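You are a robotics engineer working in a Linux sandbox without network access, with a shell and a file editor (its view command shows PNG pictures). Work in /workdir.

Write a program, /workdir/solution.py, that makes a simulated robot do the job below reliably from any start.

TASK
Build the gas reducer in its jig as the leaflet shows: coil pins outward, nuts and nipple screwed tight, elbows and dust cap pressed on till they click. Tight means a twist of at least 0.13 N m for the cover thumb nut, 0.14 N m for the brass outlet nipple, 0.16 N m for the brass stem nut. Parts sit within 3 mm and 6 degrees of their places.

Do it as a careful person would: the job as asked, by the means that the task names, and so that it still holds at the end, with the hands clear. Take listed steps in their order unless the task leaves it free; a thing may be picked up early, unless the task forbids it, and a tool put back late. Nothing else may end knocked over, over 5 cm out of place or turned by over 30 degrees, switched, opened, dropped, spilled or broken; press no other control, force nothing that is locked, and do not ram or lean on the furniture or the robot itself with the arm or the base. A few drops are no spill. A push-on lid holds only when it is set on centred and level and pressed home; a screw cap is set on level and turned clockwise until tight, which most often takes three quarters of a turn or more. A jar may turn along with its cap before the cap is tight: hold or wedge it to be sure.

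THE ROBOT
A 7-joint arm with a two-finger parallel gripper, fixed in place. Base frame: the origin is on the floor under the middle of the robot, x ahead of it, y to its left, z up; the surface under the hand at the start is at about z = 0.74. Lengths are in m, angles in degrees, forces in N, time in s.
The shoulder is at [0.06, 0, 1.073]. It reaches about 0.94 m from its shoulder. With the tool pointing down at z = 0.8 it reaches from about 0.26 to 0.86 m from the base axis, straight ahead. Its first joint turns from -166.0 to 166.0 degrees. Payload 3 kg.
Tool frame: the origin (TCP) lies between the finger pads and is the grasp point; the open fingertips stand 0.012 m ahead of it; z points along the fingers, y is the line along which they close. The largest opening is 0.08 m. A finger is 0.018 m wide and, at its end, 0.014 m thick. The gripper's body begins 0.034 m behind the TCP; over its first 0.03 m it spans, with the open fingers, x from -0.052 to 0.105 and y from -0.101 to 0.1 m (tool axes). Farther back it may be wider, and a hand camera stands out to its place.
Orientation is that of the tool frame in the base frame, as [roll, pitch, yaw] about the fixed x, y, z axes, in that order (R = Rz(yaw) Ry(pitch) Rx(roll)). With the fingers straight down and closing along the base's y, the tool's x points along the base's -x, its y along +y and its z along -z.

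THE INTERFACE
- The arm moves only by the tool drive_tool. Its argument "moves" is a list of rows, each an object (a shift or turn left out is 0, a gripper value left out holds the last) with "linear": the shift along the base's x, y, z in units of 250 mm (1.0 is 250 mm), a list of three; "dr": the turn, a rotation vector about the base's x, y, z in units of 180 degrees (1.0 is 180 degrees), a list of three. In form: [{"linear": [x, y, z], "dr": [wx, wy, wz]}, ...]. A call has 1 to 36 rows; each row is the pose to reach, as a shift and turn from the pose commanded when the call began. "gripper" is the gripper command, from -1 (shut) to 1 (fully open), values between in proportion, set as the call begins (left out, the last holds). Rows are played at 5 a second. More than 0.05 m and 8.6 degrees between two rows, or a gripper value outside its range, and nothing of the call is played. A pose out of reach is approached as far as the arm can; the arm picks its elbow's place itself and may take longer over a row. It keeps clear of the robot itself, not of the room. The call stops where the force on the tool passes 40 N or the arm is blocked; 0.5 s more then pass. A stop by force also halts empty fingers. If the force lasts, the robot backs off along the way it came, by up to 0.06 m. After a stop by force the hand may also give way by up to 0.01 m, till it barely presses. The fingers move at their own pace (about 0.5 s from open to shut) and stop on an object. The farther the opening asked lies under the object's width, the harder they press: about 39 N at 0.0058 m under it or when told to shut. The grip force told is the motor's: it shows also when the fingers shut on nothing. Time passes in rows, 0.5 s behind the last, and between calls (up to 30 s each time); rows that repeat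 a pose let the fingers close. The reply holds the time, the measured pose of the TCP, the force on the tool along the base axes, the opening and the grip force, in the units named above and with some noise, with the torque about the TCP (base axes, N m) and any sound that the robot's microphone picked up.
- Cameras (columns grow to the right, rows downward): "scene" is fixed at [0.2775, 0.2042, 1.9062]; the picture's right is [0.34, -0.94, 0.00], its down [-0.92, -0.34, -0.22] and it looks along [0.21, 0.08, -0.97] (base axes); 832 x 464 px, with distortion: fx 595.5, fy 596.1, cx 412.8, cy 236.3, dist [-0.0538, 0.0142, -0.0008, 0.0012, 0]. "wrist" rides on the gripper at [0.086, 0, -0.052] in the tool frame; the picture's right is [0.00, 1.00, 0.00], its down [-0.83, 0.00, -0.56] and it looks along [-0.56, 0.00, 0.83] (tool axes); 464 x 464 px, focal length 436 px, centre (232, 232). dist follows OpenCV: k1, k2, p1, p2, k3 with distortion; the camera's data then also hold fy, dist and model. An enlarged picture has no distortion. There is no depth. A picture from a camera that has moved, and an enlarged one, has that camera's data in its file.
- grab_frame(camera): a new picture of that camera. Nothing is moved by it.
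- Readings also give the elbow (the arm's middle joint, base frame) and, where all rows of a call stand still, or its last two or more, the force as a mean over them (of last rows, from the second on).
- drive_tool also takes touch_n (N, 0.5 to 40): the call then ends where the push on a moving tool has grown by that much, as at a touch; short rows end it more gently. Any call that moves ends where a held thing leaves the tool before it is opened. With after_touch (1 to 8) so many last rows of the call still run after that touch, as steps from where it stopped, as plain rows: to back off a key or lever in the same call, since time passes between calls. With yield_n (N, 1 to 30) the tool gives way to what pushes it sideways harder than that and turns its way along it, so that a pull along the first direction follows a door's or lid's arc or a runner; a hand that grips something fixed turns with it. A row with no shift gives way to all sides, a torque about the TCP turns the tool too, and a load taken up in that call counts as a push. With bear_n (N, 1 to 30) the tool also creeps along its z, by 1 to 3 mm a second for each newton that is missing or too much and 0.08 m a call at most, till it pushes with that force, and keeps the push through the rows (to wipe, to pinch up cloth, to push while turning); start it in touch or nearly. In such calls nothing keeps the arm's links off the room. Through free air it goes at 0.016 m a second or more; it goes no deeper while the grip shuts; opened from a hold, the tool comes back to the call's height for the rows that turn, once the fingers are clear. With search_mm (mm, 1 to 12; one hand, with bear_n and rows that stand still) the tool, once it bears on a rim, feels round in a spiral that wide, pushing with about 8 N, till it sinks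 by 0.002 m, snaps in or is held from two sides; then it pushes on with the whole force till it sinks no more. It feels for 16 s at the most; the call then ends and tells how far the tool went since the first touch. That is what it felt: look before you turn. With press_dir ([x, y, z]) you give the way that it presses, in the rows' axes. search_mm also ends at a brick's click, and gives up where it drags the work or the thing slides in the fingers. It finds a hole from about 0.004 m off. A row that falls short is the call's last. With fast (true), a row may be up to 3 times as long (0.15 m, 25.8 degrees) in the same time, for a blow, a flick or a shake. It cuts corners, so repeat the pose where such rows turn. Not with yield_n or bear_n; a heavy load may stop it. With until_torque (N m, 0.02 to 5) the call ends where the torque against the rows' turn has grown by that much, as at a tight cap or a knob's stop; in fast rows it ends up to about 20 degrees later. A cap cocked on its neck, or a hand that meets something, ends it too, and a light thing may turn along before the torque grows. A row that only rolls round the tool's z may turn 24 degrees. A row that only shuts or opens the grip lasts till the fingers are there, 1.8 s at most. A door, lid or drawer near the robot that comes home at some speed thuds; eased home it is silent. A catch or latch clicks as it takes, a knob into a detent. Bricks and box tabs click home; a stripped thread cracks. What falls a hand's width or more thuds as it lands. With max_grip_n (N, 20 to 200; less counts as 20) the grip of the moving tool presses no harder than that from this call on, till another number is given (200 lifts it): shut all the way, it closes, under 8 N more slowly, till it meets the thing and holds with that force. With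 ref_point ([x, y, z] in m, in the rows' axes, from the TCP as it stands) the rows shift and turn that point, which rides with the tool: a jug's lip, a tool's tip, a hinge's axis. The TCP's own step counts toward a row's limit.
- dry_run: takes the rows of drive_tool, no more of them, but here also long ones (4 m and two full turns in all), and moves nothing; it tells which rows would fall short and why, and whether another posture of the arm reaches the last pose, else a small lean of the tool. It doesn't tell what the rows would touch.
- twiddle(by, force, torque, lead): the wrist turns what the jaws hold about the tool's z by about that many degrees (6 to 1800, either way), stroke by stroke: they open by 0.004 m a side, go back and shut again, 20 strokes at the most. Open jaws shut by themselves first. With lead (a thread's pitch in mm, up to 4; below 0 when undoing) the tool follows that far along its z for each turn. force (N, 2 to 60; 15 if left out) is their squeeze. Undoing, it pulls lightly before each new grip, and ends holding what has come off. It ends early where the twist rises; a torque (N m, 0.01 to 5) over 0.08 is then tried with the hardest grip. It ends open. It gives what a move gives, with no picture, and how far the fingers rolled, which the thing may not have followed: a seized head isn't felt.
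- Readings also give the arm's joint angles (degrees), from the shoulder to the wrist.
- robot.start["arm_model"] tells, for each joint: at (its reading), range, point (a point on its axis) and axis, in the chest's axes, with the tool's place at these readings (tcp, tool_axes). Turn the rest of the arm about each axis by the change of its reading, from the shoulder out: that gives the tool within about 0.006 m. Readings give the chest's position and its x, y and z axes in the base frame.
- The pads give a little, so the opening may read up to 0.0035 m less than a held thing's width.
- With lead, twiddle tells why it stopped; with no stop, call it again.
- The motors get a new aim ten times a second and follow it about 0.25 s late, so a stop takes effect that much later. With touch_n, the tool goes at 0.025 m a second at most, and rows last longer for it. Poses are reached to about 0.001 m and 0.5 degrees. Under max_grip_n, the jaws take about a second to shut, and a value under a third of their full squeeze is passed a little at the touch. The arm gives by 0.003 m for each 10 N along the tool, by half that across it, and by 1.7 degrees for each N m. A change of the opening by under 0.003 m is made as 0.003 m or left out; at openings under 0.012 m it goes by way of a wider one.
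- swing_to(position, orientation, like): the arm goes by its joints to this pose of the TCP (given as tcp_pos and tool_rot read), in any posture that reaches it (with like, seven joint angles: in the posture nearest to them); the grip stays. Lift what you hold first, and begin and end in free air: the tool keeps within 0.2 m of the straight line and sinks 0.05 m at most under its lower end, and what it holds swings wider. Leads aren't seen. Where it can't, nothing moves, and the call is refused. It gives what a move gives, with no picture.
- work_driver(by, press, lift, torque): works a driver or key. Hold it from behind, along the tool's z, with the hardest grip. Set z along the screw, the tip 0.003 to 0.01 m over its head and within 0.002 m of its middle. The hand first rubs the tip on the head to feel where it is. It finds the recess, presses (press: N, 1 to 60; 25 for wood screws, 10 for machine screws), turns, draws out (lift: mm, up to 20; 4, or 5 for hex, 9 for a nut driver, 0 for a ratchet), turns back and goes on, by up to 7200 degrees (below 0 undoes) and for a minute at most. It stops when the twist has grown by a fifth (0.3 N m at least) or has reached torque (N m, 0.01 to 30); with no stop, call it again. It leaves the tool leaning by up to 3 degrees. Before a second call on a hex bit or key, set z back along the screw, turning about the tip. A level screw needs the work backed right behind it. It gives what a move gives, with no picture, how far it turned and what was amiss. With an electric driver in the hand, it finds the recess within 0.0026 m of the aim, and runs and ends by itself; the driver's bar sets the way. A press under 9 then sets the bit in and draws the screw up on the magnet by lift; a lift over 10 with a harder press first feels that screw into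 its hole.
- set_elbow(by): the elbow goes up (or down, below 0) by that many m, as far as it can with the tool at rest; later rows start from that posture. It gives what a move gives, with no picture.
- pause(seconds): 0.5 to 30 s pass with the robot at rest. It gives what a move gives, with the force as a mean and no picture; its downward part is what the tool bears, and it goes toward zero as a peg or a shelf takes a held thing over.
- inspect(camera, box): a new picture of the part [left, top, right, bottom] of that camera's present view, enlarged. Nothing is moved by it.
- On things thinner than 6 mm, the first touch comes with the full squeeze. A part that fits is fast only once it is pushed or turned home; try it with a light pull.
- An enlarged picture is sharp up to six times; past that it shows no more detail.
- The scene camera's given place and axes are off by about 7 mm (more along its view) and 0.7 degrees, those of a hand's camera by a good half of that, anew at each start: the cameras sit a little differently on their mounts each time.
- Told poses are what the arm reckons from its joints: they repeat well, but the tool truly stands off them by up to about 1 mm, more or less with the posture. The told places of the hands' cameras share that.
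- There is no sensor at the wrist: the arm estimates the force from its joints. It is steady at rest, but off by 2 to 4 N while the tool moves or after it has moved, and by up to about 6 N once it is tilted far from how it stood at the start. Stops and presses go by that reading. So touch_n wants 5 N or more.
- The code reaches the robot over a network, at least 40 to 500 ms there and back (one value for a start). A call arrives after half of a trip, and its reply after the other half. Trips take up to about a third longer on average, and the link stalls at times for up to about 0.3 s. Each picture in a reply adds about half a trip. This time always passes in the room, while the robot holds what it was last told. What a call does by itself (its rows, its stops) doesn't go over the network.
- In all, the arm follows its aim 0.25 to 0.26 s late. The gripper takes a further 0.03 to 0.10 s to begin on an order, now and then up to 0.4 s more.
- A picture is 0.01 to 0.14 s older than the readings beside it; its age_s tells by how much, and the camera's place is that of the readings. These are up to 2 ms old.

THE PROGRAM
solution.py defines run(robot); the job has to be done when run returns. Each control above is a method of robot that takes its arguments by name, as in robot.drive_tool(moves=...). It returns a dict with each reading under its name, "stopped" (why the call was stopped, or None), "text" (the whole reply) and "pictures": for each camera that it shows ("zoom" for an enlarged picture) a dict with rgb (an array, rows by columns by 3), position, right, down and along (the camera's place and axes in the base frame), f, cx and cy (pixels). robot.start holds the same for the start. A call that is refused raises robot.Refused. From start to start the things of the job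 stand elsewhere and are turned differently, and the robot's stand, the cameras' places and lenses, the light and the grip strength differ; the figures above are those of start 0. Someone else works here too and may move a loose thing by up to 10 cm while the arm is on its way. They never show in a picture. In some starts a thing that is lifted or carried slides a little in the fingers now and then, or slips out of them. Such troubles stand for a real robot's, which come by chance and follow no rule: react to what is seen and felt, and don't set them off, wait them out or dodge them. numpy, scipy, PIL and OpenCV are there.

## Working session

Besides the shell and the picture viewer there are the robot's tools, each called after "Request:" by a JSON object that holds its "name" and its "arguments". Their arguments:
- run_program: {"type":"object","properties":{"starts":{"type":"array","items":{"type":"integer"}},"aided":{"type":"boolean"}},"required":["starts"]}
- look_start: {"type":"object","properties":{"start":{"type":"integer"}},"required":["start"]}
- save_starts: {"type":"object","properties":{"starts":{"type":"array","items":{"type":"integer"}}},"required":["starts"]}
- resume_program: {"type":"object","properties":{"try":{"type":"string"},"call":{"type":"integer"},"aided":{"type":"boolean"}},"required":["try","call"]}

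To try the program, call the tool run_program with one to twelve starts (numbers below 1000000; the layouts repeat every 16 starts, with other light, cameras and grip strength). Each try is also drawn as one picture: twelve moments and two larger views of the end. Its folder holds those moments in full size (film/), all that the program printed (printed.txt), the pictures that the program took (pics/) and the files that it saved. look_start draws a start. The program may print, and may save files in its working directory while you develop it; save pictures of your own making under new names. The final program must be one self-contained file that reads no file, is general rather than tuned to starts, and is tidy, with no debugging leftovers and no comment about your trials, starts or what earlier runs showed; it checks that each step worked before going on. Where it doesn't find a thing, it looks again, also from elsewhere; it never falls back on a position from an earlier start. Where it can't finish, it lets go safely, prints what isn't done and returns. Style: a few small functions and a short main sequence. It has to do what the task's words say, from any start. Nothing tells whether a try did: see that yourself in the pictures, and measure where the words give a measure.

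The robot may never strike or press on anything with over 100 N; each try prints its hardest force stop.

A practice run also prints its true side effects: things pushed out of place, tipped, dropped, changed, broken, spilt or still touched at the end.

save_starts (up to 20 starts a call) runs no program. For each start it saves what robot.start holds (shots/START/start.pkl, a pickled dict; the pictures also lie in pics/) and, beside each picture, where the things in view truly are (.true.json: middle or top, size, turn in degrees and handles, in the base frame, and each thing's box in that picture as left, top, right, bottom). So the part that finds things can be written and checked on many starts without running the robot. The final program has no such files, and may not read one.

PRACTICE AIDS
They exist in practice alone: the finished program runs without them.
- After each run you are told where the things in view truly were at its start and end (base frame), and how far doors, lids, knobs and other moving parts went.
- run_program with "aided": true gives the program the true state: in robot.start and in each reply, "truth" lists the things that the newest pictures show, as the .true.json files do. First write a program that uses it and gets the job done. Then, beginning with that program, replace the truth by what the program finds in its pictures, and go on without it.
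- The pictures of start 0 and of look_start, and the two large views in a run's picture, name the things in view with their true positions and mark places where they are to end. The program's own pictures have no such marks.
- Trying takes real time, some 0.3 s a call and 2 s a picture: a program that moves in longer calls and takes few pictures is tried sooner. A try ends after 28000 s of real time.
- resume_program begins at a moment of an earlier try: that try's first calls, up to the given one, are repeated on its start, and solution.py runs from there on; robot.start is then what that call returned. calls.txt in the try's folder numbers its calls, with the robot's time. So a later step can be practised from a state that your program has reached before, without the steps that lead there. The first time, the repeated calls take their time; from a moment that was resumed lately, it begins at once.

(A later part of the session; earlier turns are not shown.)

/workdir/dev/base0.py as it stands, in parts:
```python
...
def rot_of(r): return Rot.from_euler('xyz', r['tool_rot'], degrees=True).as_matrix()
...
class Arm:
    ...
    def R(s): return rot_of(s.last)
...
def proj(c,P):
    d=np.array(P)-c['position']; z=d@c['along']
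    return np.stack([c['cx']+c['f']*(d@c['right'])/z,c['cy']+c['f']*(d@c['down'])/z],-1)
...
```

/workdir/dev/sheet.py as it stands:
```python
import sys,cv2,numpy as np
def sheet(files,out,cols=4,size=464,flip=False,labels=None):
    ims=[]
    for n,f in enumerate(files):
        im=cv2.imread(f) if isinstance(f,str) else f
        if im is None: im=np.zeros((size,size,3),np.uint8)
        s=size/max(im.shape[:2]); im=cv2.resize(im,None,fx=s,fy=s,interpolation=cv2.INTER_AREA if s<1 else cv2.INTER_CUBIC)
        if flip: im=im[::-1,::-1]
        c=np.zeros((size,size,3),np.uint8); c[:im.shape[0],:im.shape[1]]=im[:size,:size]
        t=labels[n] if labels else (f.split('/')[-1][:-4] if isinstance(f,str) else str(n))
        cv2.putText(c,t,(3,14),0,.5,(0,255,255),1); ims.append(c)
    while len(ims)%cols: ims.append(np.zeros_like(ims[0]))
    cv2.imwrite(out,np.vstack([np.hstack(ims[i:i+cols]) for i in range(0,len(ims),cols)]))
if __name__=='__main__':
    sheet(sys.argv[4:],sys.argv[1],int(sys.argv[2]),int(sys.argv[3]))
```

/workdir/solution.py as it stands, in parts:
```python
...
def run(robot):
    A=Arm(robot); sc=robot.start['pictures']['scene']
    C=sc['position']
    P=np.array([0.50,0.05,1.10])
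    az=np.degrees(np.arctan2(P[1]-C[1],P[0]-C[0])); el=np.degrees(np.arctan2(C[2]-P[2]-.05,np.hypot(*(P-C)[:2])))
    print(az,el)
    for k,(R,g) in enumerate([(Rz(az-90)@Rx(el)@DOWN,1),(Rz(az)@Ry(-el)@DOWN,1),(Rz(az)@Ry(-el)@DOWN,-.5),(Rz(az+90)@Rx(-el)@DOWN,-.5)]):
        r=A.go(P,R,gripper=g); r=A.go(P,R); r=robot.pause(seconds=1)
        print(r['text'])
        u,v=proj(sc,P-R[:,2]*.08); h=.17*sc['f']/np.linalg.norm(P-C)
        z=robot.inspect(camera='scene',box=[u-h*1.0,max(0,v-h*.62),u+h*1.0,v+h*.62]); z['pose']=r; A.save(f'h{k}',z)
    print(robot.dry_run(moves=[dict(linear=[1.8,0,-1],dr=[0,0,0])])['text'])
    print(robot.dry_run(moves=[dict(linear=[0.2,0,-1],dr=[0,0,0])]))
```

Request:
{"name": "run_program", "arguments": {"starts": [3]}}

```text
start 3: the program ran to its end; ended at 23 s after 18 calls; force stops 0; side effects: none; picture: runs/006_start3/film.png
truly, at the start (base frame, m): brass valve seat middle [0.776, 0.214, 0.749], turned 148.0 degrees; narrow lever spring middle [0.553, 0.013, 0.749], turned -18.0 degrees; rocker lever middle [0.459, 0.165, 0.746], turned 17.0 degrees; lugged cover gasket middle [0.13, 0.49, 0.753], turned -40.0 degrees; main diaphragm middle [0.241, 0.631, 0.748], turned 46.0 degrees; wide cover spring middle [0.69, 0.099, 0.75], turned 52.0 degrees; domed cover middle [0.074, 0.703, 0.754], turned 30.0 degrees; copper outlet washer middle [0.56, 0.277, 0.77], turned -45.0 degrees; gauze inlet strainer middle [0.434, 0.077, 0.755], turned 18.0 degrees; blue reducer coil middle [0.573, 0.449, 0.76], turned 32.0 degrees; steel coil washer middle [0.597, 0.24, 0.77], turned -45.0 degrees; cover thumb nut middle [0.681, 0.037, 0.748], turned -60.0 degrees; cover thumb nut middle [0.18, 0.374, 0.748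], turned 123.0 degrees; cover thumb nut middle [0.53, 0.076, 0.748], turned -81.0 degrees; cover thumb nut middle [0.345, 0.201, 0.748], turned -160.0 degrees; water elbow middle [0.501, 0.524, 0.75], turned 110.0 degrees
truly, at the end (base frame, m): brass valve seat middle [0.776, 0.214, 0.749], turned 148.0 degrees; narrow lever spring middle [0.553, 0.013, 0.749], turned -18.0 degrees; rocker lever middle [0.459, 0.165, 0.746], turned 17.0 degrees; lugged cover gasket middle [0.13, 0.49, 0.753], turned -40.0 degrees; main diaphragm middle [0.241, 0.631, 0.748], turned 46.0 degrees; wide cover spring middle [0.69, 0.099, 0.75], turned 52.0 degrees; domed cover middle [0.074, 0.703, 0.754], turned 30.0 degrees; copper outlet washer middle [0.56, 0.277, 0.77], turned -45.0 degrees; gauze inlet strainer middle [0.434, 0.077, 0.755], turned 18.0 degrees; blue reducer coil middle [0.573, 0.449, 0.76], turned 32.0 degrees; steel coil washer middle [0.597, 0.24, 0.77], turned -45.0 degrees; cover thumb nut middle [0.681, 0.037, 0.748], turned -60.0 degrees; cover thumb nut middle [0.18, 0.374, 0.748], turned 123.0 degrees; cover thumb nut middle [0.53, 0.076, 0.748], turned -81.0 degrees; cover thumb nut middle [0.345, 0.201, 0.748], turned -160.0 degrees; water elbow middle [0.501, 0.524, 0.75], turned 110.0 degrees
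93.56676323667217 34.118788194459896
time: 5.8
tcp_pos: [0.5, 0.0503, 1.1004]
tool_rot: [145.8, -0.1, -176.4]
contact_force: [0.1, -2.2, 0.7]
mean force: [0.09, -2.19, 0.66]
wrist_torque: [0.41, -0.25, -0.01]
finger_gap: 0.0799
gripper_force: 0.1
joint angles: [64.5, -40.3, -62.0, 136.6, -0.8, 61.8, 5.2]
elbow: [0.0511, -0.1892, 1.339]
chest position: [-0.0, 0.0, 1.073]
chest axes: [[1.0, 0.0, 0.0], [0.0, 1.0, 0.0], [0.0, 0.0, 1.0]]
time: 11.8
tcp_pos: [0.5003, 0.0497, 1.1003]
tool_rot: [179.9, 34.0, -86.9]
contact_force: [-1.1, -1.2, 0.8]
mean force: [-1.13, -1.22, 0.79]
wrist_torque: [0.28, -0.09, -0.19]
finger_gap: 0.0799
gripper_force: 0.1
joint angles: [77.6, -62.5, -68.8, 135.5, -25.7, 66.9, -64.5]
elbow: [0.078, -0.277, 1.2461]
chest position: [-0.0, 0.0, 1.073]
chest axes: [[1.0, 0.0, 0.0], [0.0, 1.0, 0.0], [0.0, 0.0, 1.0]]
time: 15.9
tcp_pos: [0.4999, 0.0498, 1.1002]
tool_rot: [179.9, 34.0, -86.4]
contact_force: [-0.7, -0.5, 0.7]
mean force: [-0.72, -0.52, 0.77]
wrist_torque: [0.2, -0.26, -0.07]
finger_gap: 0.0197
gripper_force: 0.0
joint angles: [77.7, -62.5, -68.8, 135.5, -25.6, 67.2, -64.9]
elbow: [0.078, -0.277, 1.245]
chest position: [-0.0, 0.0, 1.073]
chest axes: [[1.0, 0.0, 0.0], [0.0, 1.0, 0.0], [0.0, 0.0, 1.0]]
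time: 21.9
tcp_pos: [0.5003, 0.0499, 1.1003]
tool_rot: [-145.8, 0.1, 3.5]
contact_force: [-0.9, -0.5, 1.4]
mean force: [-0.92, -0.56, 1.39]
wrist_torque: [0.11, -0.22, -0.19]
finger_gap: 0.0197
gripper_force: 0.0
joint angles: [86.0, -81.7, -68.5, 133.4, -42.4, 77.6, -141.4]
elbow: [0.115, -0.3131, 1.149]
chest position: [-0.0, 0.0, 1.073]
chest axes: [[1.0, 0.0, 0.0], [0.0, 1.0, 0.0], [0.0, 0.0, 1.0]]
would fall short: row 1 (row 1: the arm is stretched; short by 0.106 m and 0.0 degrees; no clear posture reaches the last pose from here)
{'stopped': None, 'text': 'every row is in reach', 'every row is in reach': '', 'pictures': {}}
```

```bash
cd /workdir; cat > dev/hand.py <<'EOF'
import sys; sys.path.insert(0,'dev')
from base0 import *
from sheet import sheet
ims=[]
for k in range(4):
    z=pickle.load(open(f'runs/006_start3/h{k}.pkl','rb')); c=z['pictures']['zoom']; r=z['pose']; R=rot_of(r); p=np.array(r['tcp_pos'])
    ax=0 if k in(0,3) else 1
    s=np.arange(-140,140,1/3.)/1000; t=np.arange(-220,40,1/3.)/1000
    S,T=np.meshgrid(s,t); P=p+S[...,None]*R[:,ax]+T[...,None]*R[:,2]
    uv=proj(c,P).astype(np.float32); im=cv2.remap(c['rgb'][...,::-1].copy(),uv[...,0],uv[...,1],cv2.INTER_CUBIC)
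    for a in range(-140,140,20): cv2.line(im,((a+140)*3,0),((a+140)*3,2000),(0,200,255) if a==0 else (200,120,0),1); cv2.putText(im,str(a),((a+140)*3+2,770),0,.4,(0,255,255))
    for a in range(-220,40,20): cv2.line(im,(0,(a+220)*3),(2000,(a+220)*3),(0,200,255) if a==0 else (200,120,0),1); cv2.putText(im,str(a),(2,(a+220)*3-2),0,.4,(0,255,255))
    ims.append(im)
cv2.imwrite('pics/hand.png',np.vstack([np.hstack(ims[:2]),np.hstack(ims[2:][::-1])]))
EOF
python3 dev/hand.py
```

```text
(no output)
```

View /workdir/pics/hand.png

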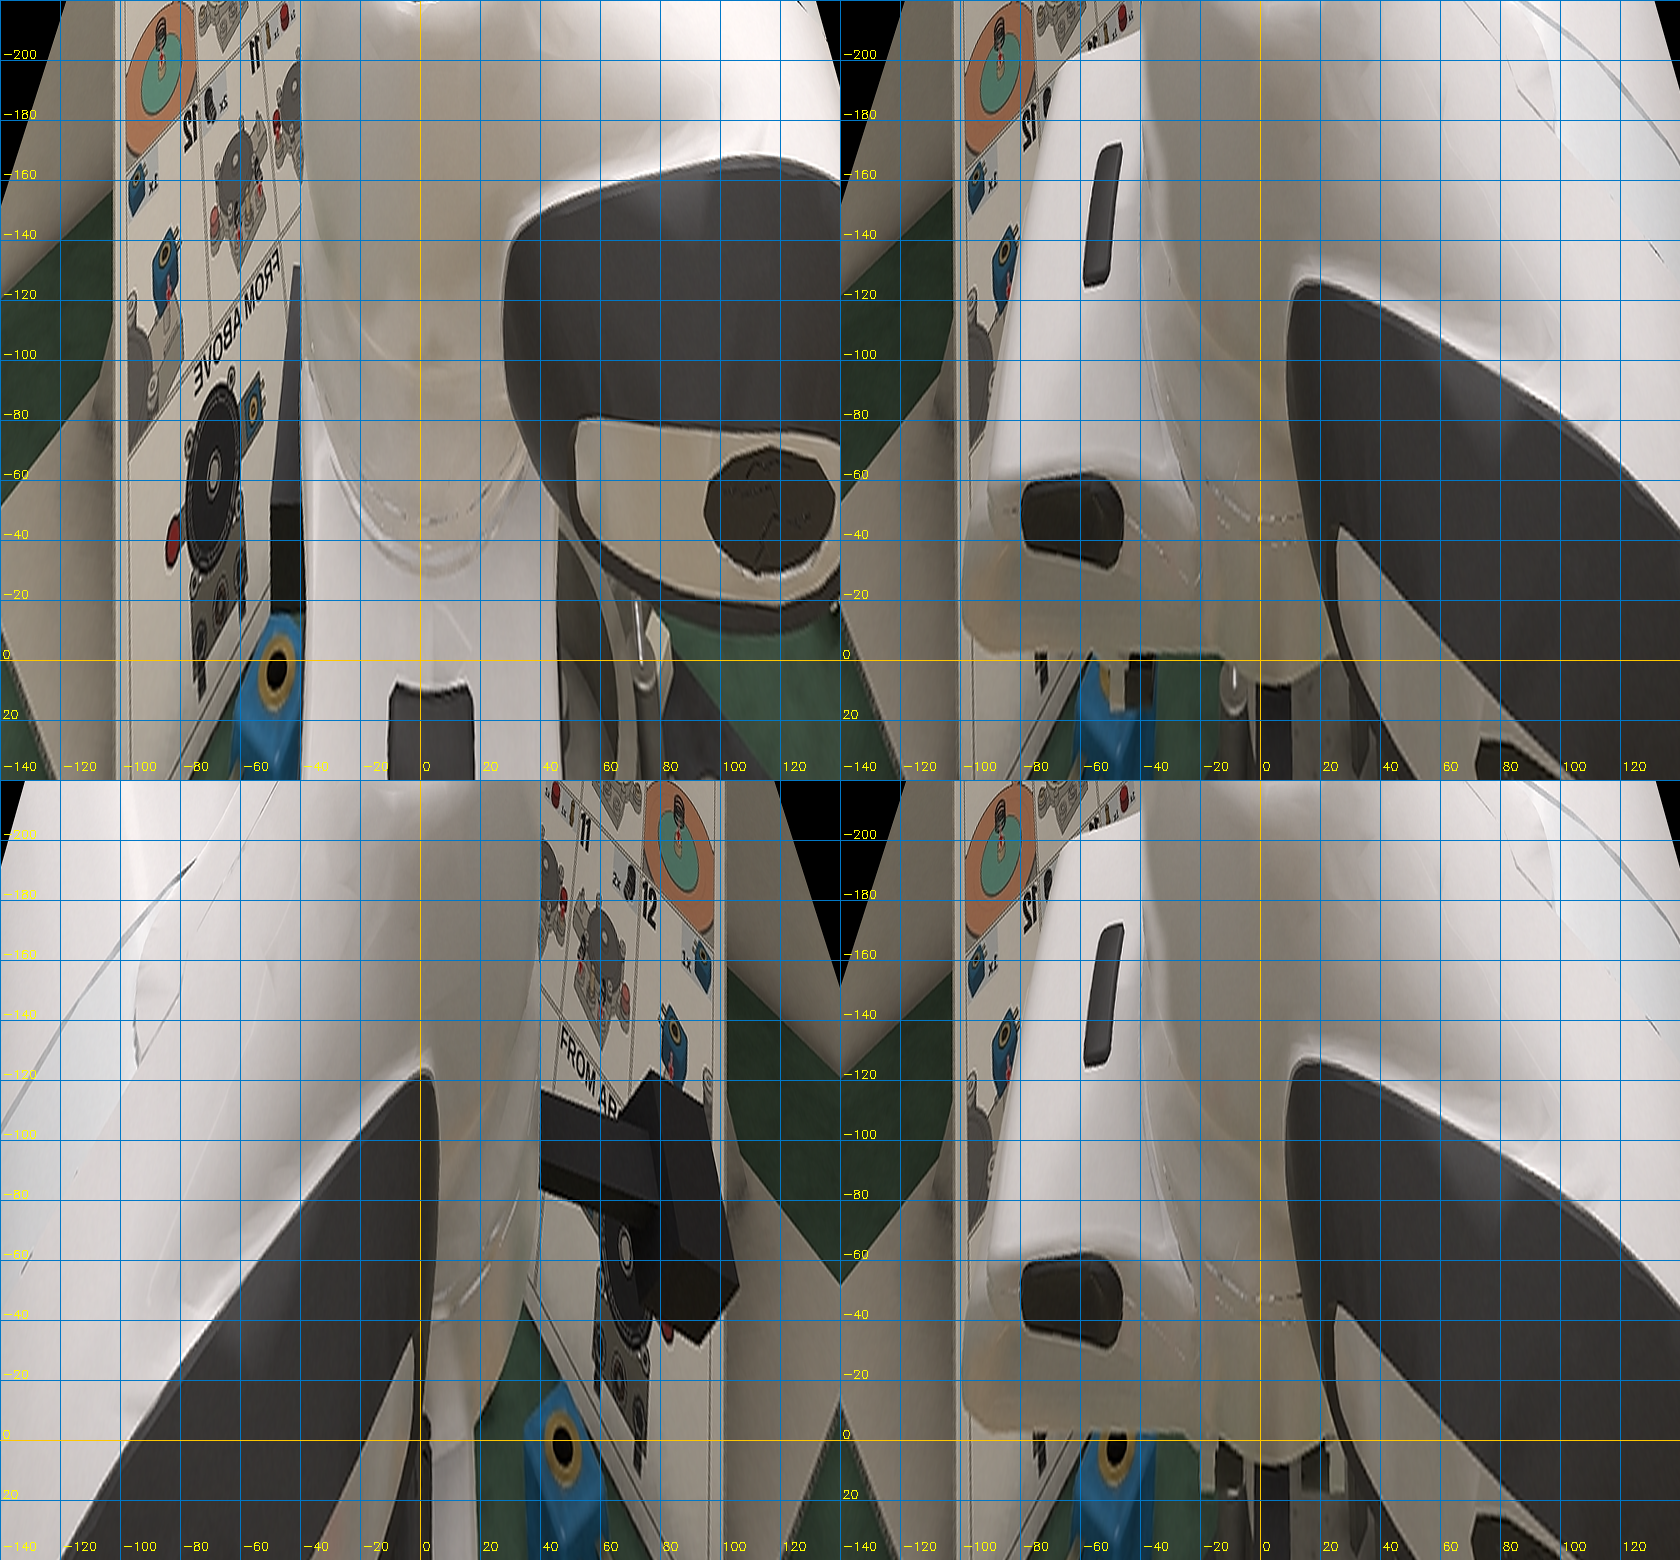

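```bash
cd /workdir; sed -i 's/Rz(az-90)@Rx(el)/Rz(az-90)@Rx(-el)/; s/Ry(-el)/Ry(el)/g; s/Rz(az+90)@Rx(-el)/Rz(az+90)@Rx(el)/; s/P=np.array(\[0.50,0.05,1.10\])/P=np.array([0.50,0.10,1.02])/; s/        print(r\[.text.\])/        print(r["joint angles"])/' solution.py; tail -12 solution.py
```

```text
    A=Arm(robot); sc=robot.start['pictures']['scene']
    C=sc['position']
    P=np.array([0.50,0.10,1.02])
    az=np.degrees(np.arctan2(P[1]-C[1],P[0]-C[0])); el=np.degrees(np.arctan2(C[2]-P[2]-.05,np.hypot(*(P-C)[:2])))
    print(az,el)
    for k,(R,g) in enumerate([(Rz(az-90)@Rx(-el)@DOWN,1),(Rz(az)@Ry(el)@DOWN,1),(Rz(az)@Ry(el)@DOWN,-.5),(Rz(az+90)@Rx(el)@DOWN,-.5)]):
        r=A.go(P,R,gripper=g); r=A.go(P,R); r=robot.pause(seconds=1)
        print(r["joint angles"])
        u,v=proj(sc,P-R[:,2]*.08); h=.17*sc['f']/np.linalg.norm(P-C)
        z=robot.inspect(camera='scene',box=[u-h*1.0,max(0,v-h*.62),u+h*1.0,v+h*.62]); z['pose']=r; A.save(f'h{k}',z)
    print(robot.dry_run(moves=[dict(linear=[1.8,0,-1],dr=[0,0,0])])['text'])
    print(robot.dry_run(moves=[dict(linear=[0.2,0,-1],dr=[0,0,0])]))
```

Request:
{"name": "run_program", "arguments": {"starts": [3]}}

```text
start 3: the program ran to its end; ended at 23 s after 18 calls; force stops 0; side effects: none; picture: runs/007_start3/film.png
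truly, at the start (base frame, m): brass valve seat middle [0.776, 0.214, 0.749], turned 148.0 degrees; narrow lever spring middle [0.553, 0.013, 0.749], turned -18.0 degrees; rocker lever middle [0.459, 0.165, 0.746], turned 17.0 degrees; lugged cover gasket middle [0.13, 0.49, 0.753], turned -40.0 degrees; main diaphragm middle [0.241, 0.631, 0.748], turned 46.0 degrees; wide cover spring middle [0.69, 0.099, 0.75], turned 52.0 degrees; domed cover middle [0.074, 0.703, 0.754], turned 30.0 degrees; copper outlet washer middle [0.56, 0.277, 0.77], turned -45.0 degrees; gauze inlet strainer middle [0.434, 0.077, 0.755], turned 18.0 degrees; blue reducer coil middle [0.573, 0.449, 0.76], turned 32.0 degrees; steel coil washer middle [0.597, 0.24, 0.77], turned -45.0 degrees; cover thumb nut middle [0.681, 0.037, 0.748], turned -60.0 degrees; cover thumb nut middle [0.18, 0.374, 0.748], turned 123.0 degrees; cover thumb nut middle [0.53, 0.076, 0.748], turned -81.0 degrees; cover thumb nut middle [0.345, 0.201, 0.748], turned -160.0 degrees; water elbow middle [0.501, 0.524, 0.75], turned 110.0 degrees
truly, at the end (base frame, m): brass valve seat middle [0.776, 0.214, 0.749], turned 148.0 degrees; narrow lever spring middle [0.553, 0.013, 0.749], turned -18.0 degrees; rocker lever middle [0.459, 0.165, 0.746], turned 17.0 degrees; lugged cover gasket middle [0.13, 0.49, 0.753], turned -40.0 degrees; main diaphragm middle [0.241, 0.631, 0.748], turned 46.0 degrees; wide cover spring middle [0.69, 0.099, 0.75], turned 52.0 degrees; domed cover middle [0.074, 0.703, 0.754], turned 30.0 degrees; copper outlet washer middle [0.56, 0.277, 0.77], turned -45.0 degrees; gauze inlet strainer middle [0.434, 0.077, 0.755], turned 18.0 degrees; blue reducer coil middle [0.573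, 0.449, 0.76], turned 32.0 degrees; steel coil washer middle [0.597, 0.24, 0.77], turned -45.0 degrees; cover thumb nut middle [0.681, 0.037, 0.748], turned -60.0 degrees; cover thumb nut middle [0.18, 0.374, 0.748], turned 123.0 degrees; cover thumb nut middle [0.53, 0.076, 0.748], turned -81.0 degrees; cover thumb nut middle [0.345, 0.201, 0.748], turned -160.0 degrees; water elbow middle [0.501, 0.524, 0.75], turned 110.0 degrees
93.23385360285671 37.37244021821207
[47.1, -5.0, -21.2, 133.1, -37.8, 72.4, 41.5]
[47.6, -4.5, -21.6, 132.7, -37.5, 72.9, -48.4]
[47.5, -5.0, -21.5, 133.1, -37.8, 72.4, -48.5]
[48.0, -4.9, -22.2, 133.0, -37.5, 72.4, -138.7]
would fall short: row 1 (row 1: the arm is stretched; short by 0.128 m and 0.0 degrees; no clear posture reaches the last pose from here)
{'stopped': None, 'text': 'every row is in reach', 'every row is in reach': '', 'pictures': {}}
```

```bash
cd /workdir; sed -i 's/006_start3/007_start3/' dev/hand.py; python3 dev/hand.py
```

```text
(no output)
```

View /workdir/pics/hand.png

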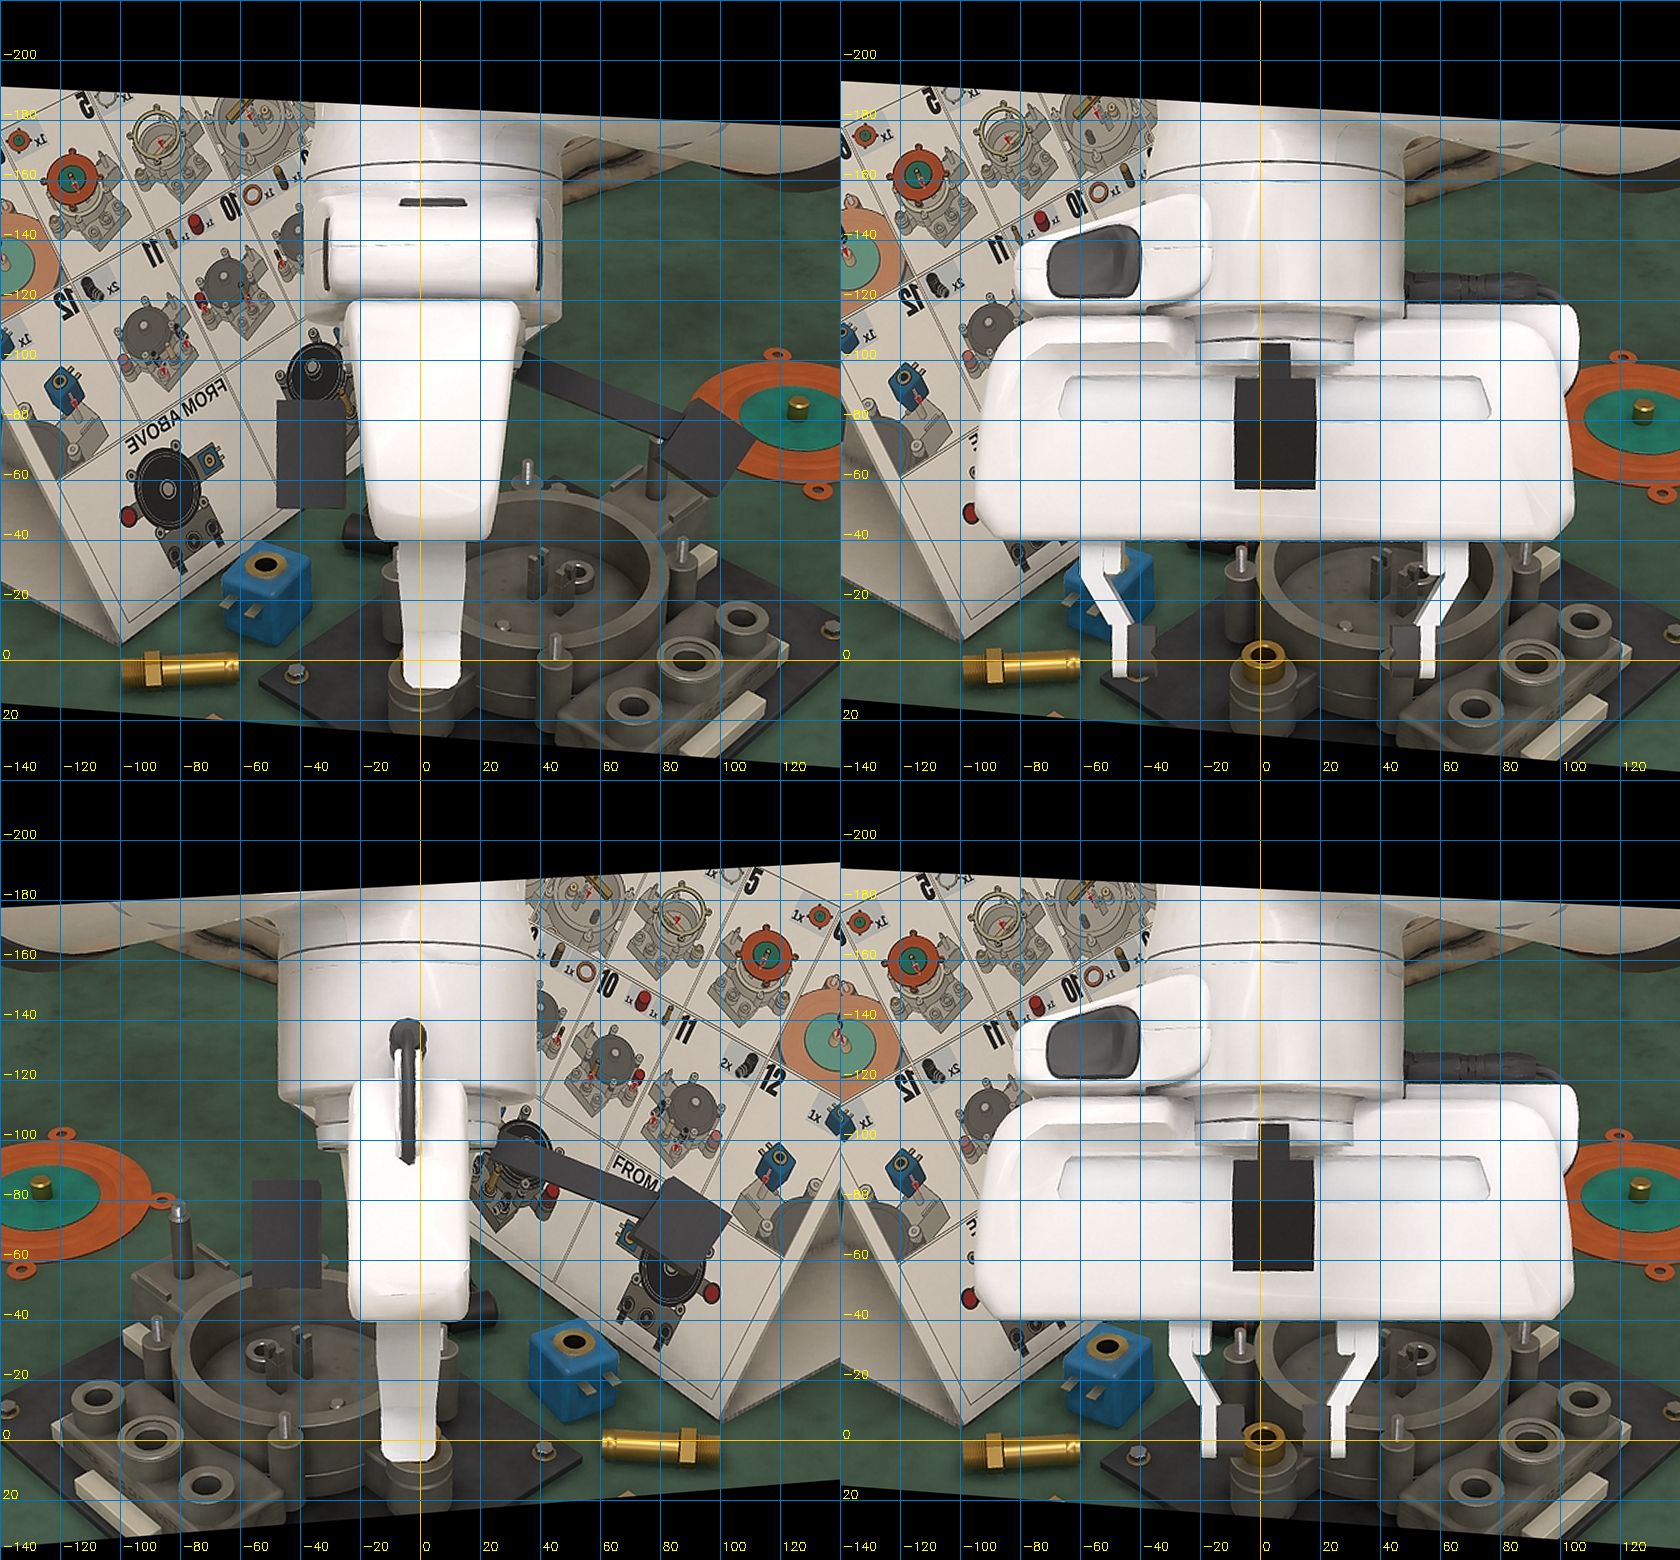

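```bash
mkdir -p /workdir/src; cd /workdir
cat > src/a_geometry.py <<'EOF'
"""Builds the gas reducer in its jig, step by step as its leaflet shows.

Lengths are in mm and angles in degrees; a pose is a 4x4 matrix. Every part has a small solid model that is
fitted to the wrist camera's pictures: on the bench, in the fingers and in its final place.
"""
import itertools

import cv2
import numpy as np
from scipy.spatial.transform import Rotation


class Trouble(Exception):
    """A step did not work out."""


# ---------------------------------------------------------------- poses

inv = np.linalg.inv
norm = np.linalg.norm


def shift(x=0.0, y=0.0, z=0.0):
    pose = np.eye(4)
    pose[:3, 3] = x, y, z
    return pose


def turn(x=0.0, y=0.0, z=0.0):
    """The pose of a rotation vector."""
    pose = np.eye(4)
    pose[:3, :3] = cv2.Rodrigues(np.radians([x, y, z]))[0]
    return pose


def nudge(six):
    return shift(*six[:3]) @ turn(*six[3:6])


def turn_of(pose):
    return Rotation.from_matrix(pose[:3, :3]).as_rotvec(degrees=True)


def apply(pose, points):
    return np.asarray(points) @ pose[:3, :3].T + pose[:3, 3]


def unit(v):
    return v / (norm(v, axis=-1, keepdims=True) + 1e-12)


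def heading(v):
    return np.degrees(np.arctan2(v[1], v[0]))


def angle(a, b):
    return np.degrees(np.arccos(np.clip(unit(a) @ unit(b), -1, 1)))


def wrap(a, period=360):
    return (a + period / 2) % period - period / 2
EOF
cat > src/b_solids.py <<'EOF'


# ---------------------------------------------------------------- solids

def along_line(a, b, gap=1.0):
    """Points on a straight edge, with their tangents."""
    count = int(np.clip(norm(b - a) / gap + 0.37, 1, 24))
    points = a + np.outer((np.arange(count) + 0.5) / count, b - a)
    return points, np.tile(unit(b - a), (count, 1))


def ring(radius, height, count):
    a = np.arange(count) * 2 * np.pi / count
    return np.stack([radius * np.cos(a), radius * np.sin(a), np.full(count, float(height))], 1)


class Lathe:
    """A turned solid: its outer and inner profile as (radius, height) from the bottom up."""

    def __init__(self, outer, inner=()):
        self.outer, self.inner = np.array(outer, float), np.array(inner, float).reshape(-1, 2)
        radius = self.outer[:, 0].max()
        self.low, self.high = np.array([-radius, -radius, outer[0][1]]), np.array([radius, radius, outer[-1][1]])

    def contains(self, p, margin):
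        r, h = np.hypot(p[:, 0], p[:, 1]), p[:, 2]
        within = r < np.interp(h, self.outer[:, 1], self.outer[:, 0]) + margin
        if len(self.inner):
            within &= r > np.interp(h, self.inner[:, 1], self.inner[:, 0], left=-99, right=-99) - margin
        return within

    def edges(self, eye):
        for r, h in np.vstack([self.outer, self.inner]):
            points = ring(r, h, 120 if r > 25 else 40)
            yield points, unit(np.cross([0, 0, 1], points))
        for (r0, h0), (r1, h1) in zip(self.outer, self.outer[1:]):
            if h1 - h0 > 1.5:
                cosine = (r0 + (eye[2] - h0) * (r1 - r0) / (h1 - h0)) / (norm(eye[:2]) + 1e-9)
                for side in (-1, 1) if abs(cosine) < 1 else ():
                    a = np.radians(heading(eye)) + side * np.arccos(cosine)
                    way = np.array([np.cos(a), np.sin(a)])
                    yield along_line(np.append(r0 * way, h0), np.append(r1 * way, h1), 0.6)

    def hulls(self):
        rings = [ring(r, h, 20) for r, h in self.outer]
        return [np.vstack(pair) for pair in zip(rings, rings[1:])]


class Spring(Lathe):
    """A helix of round wire; it takes up the room of a tube."""

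    def __init__(self, radius, height, turns, wire):
        super().__init__([(radius + wire, 0), (radius + wire, height)])
        s = np.linspace(0, 1, int(28 * turns))
        a = 2 * np.pi * turns * s
        self.path = np.stack([radius * np.cos(a), radius * np.sin(a), wire + s * (height - 2 * wire)], 1)
        self.wire = wire

    def contains(self, p, margin):
        return super().contains(p, margin) & (margin > 0)

    def edges(self, eye):
        tangents = unit(np.gradient(self.path, axis=0))
        across = unit(np.cross(tangents, eye - self.path)) * self.wire
        return [(self.path + across, tangents), (self.path - across, tangents)]


class Block:
    """A box, given by its spans along x, y and z."""

    def __init__(self, *spans):
        self.low, self.high = np.array(spans, float).T
        self.corners = np.array(list(itertools.product(*spans)), float)

    def contains(self, p, margin):
        return np.ones(len(p), bool)

    def edges(self, eye):
        return [along_line(self.corners[i], self.corners[i + k]) for i in range(8) for k in (1, 2, 4) if not i & k]

    def hulls(self):
        return [self.corners]


class Shape:
    """Solids at their poses. Those that are not `drawn` hide things and take up room, but give no edges."""

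    def __init__(self, solids=()):
        self.solids = list(solids)

    def __add__(self, other):
        return Shape(self.solids + other.solids)

    def at(self, pose):
        return Shape((solid, pose @ own, drawn) for solid, own, drawn in self.solids)

    def plain(self):
        return Shape((solid, own, False) for solid, own, _ in self.solids)

    def contains(self, points, margin):
        hit = np.zeros(len(points), bool)
        for solid, own, _ in self.solids:
            p = (points - own[:3, 3]) @ own[:3, :3]
            near = np.flatnonzero(((p > solid.low - margin) & (p < solid.high + margin)).all(1))
            hit[near] |= solid.contains(p[near], margin)
        return hit

    def edges(self, eye):
        """Points and tangents of all edges and outlines, for an eye at that place."""
        points, tangents = [], []
        for solid, own, drawn in self.solids:
            for p, t in solid.edges(apply(inv(own), eye)) if drawn else ():
                points.append(apply(own, p))
                tangents.append(t @ own[:3, :3].T)
        return np.vstack(points), np.vstack(tangents)

    def hides(self, points, eye):
        steps = np.geomspace(0.5, min(130, 0.8 * norm(points - eye, axis=1).min()), 40)
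        rays = points[:, None] + steps[:, None] * unit(eye - points)[:, None]
        return self.contains(rays.reshape(-1, 3), -0.12).reshape(len(points), -1).any(1)

    def hulls(self):
        return [apply(own, hull) for solid, own, _ in self.solids for hull in solid.hulls()]


def one(solid):
    return Shape([(solid, np.eye(4), True)])


def lathe(outer, inner=(), x=0, y=0):
    return one(Lathe(outer, inner)).at(shift(x, y))


def block(*spans):
    return one(Block(*spans))


def join(shapes):
    return sum(shapes, Shape())
EOF
cat > src/d_fitting.py <<'EOF'


# ---------------------------------------------------------------- fitting shapes to pictures

class View:
    """A picture with its camera. `told` is the camera's pose as reported, `pose` the corrected one."""

    def __init__(self, picture, correction=np.eye(4)):
        self.rgb, self.f = picture['rgb'], picture['f']
        self.centre = np.array([picture['cx'], picture['cy']]) - 0.5
        self.size = np.array(self.rgb.shape[1::-1])
        axes = np.stack([picture['right'], picture['down'], picture['along']], 1)
        self.told = shift(*1000 * np.array(picture['position']))
        self.told[:3, :3] = Rotation.from_matrix(axes).as_matrix()
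        self.pose = self.told @ correction
        self.log = np.log(self.rgb.astype(np.float32) + 12)
        smooth = cv2.GaussianBlur(self.log, (0, 0), 1.1)
        self.slopes = [cv2.Sobel(smooth, -1, 1 - k, k, scale=1 / 8) for k in (0, 1)]
        self.noise = max(0.004, 3 * float(np.median(norm(self.slopes[0], axis=2))))

    def pixels(self, points):
        """Projects points that are given in the camera's axes."""
        return self.centre + self.f * points[..., :2] / np.maximum(points[..., 2:], 1)

    def project(self, points):
        return self.pixels(apply(inv(self.pose), points))

    def shows(self, pixels, border=3):
        return ((pixels > border) & (pixels < self.size - 1 - border)).all(-1)

    def on_level(self, pixels, z):
        """The points at height z that these pixels look at."""
        flat = (np.asarray(pixels, float) - self.centre) / self.f
        rays = flat @ self.pose[:3, :2].T + self.pose[:3, 2]
        return self.pose[:3, 3] + rays * (z - self.pose[2, 3]) / rays[..., 2:]

    def contrast(self, pixels, normals):
        """How steeply the colour changes at these pixels along these normals, in units of the grain."""
        grid = pixels.astype(np.float32)
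        dx, dy = (cv2.remap(s, grid[..., 0], grid[..., 1], cv2.INTER_LINEAR) for s in self.slopes)
        across = norm(dx * normals[..., :1] + dy * normals[..., 1:], axis=-1)
        aside = norm(dx * normals[..., 1:] - dy * normals[..., :1], axis=-1)
        return np.maximum(across - aside, 0) / self.noise

    def outline(self, points, tangents):
        """Pixels and unit normals of edge points that are given in the camera's axes."""
        pixels = self.pixels(points)
        way = unit(self.pixels(points + 0.1 * tangents) - pixels)
        return pixels, way[..., ::-1] * (1, -1)

    def visible(self, shape, seen):
        """The edge points and tangents of a shape that show when it has the pose `seen` in the camera's axes."""
        eye = inv(seen)[:3, 3]
        points, tangents = shape.edges(eye)
        keep = self.shows(self.pixels(apply(seen, points)))
        if keep.any():
            keep[keep] = ~shape.hides(points[keep], eye)
        return points[keep], tangents[keep]


def edge_marks(view, shape, seen, reach):
    """For each visible edge point: its pixel, its normal, and the picture's edges within reach along that."""
    points, tangents = view.visible(shape, seen)
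    if len(points) < 8:
        return None
    pixels, normals = view.outline(apply(seen, points), tangents @ seen[:3, :3].T)
    scale = view.f / apply(seen, points)[:, 2].mean()
    span = int(np.ceil(max(3.0, reach * scale)))
    steps = np.arange(-span, span + 1)
    line = pixels[:, None] + steps[:, None] * normals[:, None]
    profile = sum(view.contrast(line + side * normals[:, None, ::-1] * (1, -1), normals[:, None])
                  for side in (-1.5, 0, 1.5)) / 3
    before, here, after = profile[:, :-2], profile[:, 1:-1], profile[:, 2:]
    peak = (here > before) & (here >= after) & (here > 0.7)
    offsets = steps[1:-1] + peak * 0.5 * (after - before) / np.maximum(2 * here - before - after, 1e-6)
    return points, pixels, normals, offsets, peak * here ** 2 / (here ** 2 + 4), scale


def fit(sights, spread, widths=(1.0, 0.6, 0.35, 0.2, 0.12)):
    """Finds the numbers x that lay shapes on their pictures; returns them and the share of edges that match.

    A sight is (view, shape, seen), with seen(x) the shape's pose in the camera's axes. `spread` is how far each
    number is expected to lie from zero, and `widths` how far the edges may be off in each round.
    """
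    x, prior = np.zeros(len(spread)), np.diag(1 / np.square(spread))
    for width in widths:
        terms = []
        for view, shape, seen in sights:
            marks = edge_marks(view, shape, seen(x), 2.5 * width)
            if marks:
                points, pixels, normals, offsets, weights, scale = marks
                moved = [view.pixels(apply(seen(x + d), points)) - pixels for d in 0.01 * np.eye(len(x))]
                slope = np.einsum('kni,ni->nk', moved, normals) / 0.01
                terms.append((slope, offsets, weights, max(0.7, width * scale)))
        if not terms:
            return x, 0.0
        step = np.zeros(len(x))
        for _ in range(8):
            matrix, vector, matched = prior.copy(), -prior @ x, []
            for slope, offsets, weights, blur in terms:
                pull = weights * np.exp(-0.5 * ((offsets - (slope @ step)[:, None]) / blur) ** 2)
                matched.append(pull.max(1))
                pull /= (pull.sum(1, keepdims=True) + 0.15) * (2 * blur) ** 2
                matrix += slope.T @ (slope * pull.sum(1, keepdims=True))
                vector += slope.T @ (pull * offsets).sum(1)
            step = np.linalg.solve(matrix, vector)
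        x = x + step
    return x, float(np.concatenate(matched).mean())
EOF
cat > dev/build.sh <<'EOF'
#!/bin/bash
# usage: build.sh [extra files appended]
cd /workdir; cat src/*.py > dev/lib.py; cat dev/lib.py "$@" > solution.py
EOF
chmod +x dev/build.sh
python3 - <<'EOF'
import pickle,numpy as np
for k in (0,1,5):
    d=pickle.load(open(f'/workdir/runs/004_start0/j{k}.pkl','rb'))
    print(np.std([t['position'] for t in d['tiles']],0)*1000,np.degrees(np.std([t['along'] for t in d['tiles']],0)), [round(t['along'][0],4) for t in d['tiles']])
EOF
```

```text
[5.00000000e-02 1.11022302e-13 4.44089210e-13] [3.97569335e-16 1.89487980e-03 1.90833281e-14] [np.float64(0.0501), np.float64(0.0501), np.float64(0.0501), np.float64(0.0501), np.float64(0.0501), np.float64(0.0501), np.float64(0.0501), np.float64(0.0501), np.float64(0.0501), np.float64(0.0501), np.float64(0.0501), np.float64(0.0501), np.float64(0.0501), np.float64(0.0501), np.float64(0.0501), np.float64(0.0501)]
[5.55111512e-14 0.00000000e+00 3.90312375e-02] [1.38691000e-03 3.18055468e-15 1.38691000e-03] [np.float64(0.3976), np.float64(0.3976), np.float64(0.3976), np.float64(0.3976), np.float64(0.3976), np.float64(0.3976), np.float64(0.3976), np.float64(0.3976), np.float64(0.3977), np.float64(0.3976), np.float64(0.3976), np.float64(0.3976), np.float64(0.3976), np.float64(0.3976), np.float64(0.3976), np.float64(0.3976)]
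[1.66533454e-13 0.00000000e+00 2.22044605e-13] [0.00000000e+00 9.93923338e-17 0.00000000e+00] [np.float64(0.4127), np.float64(0.4127), np.float64(0.4127), np.float64(0.4127), np.float64(0.4127), np.float64(0.4127), np.float64(0.4127), np.float64(0.4127), np.float64(0.4127), np.float64(0.4127), np.float64(0.4127), np.float64(0.4127), np.float64(0.4127), np.float64(0.4127), np.float64(0.4127), np.float64(0.4127)]
```

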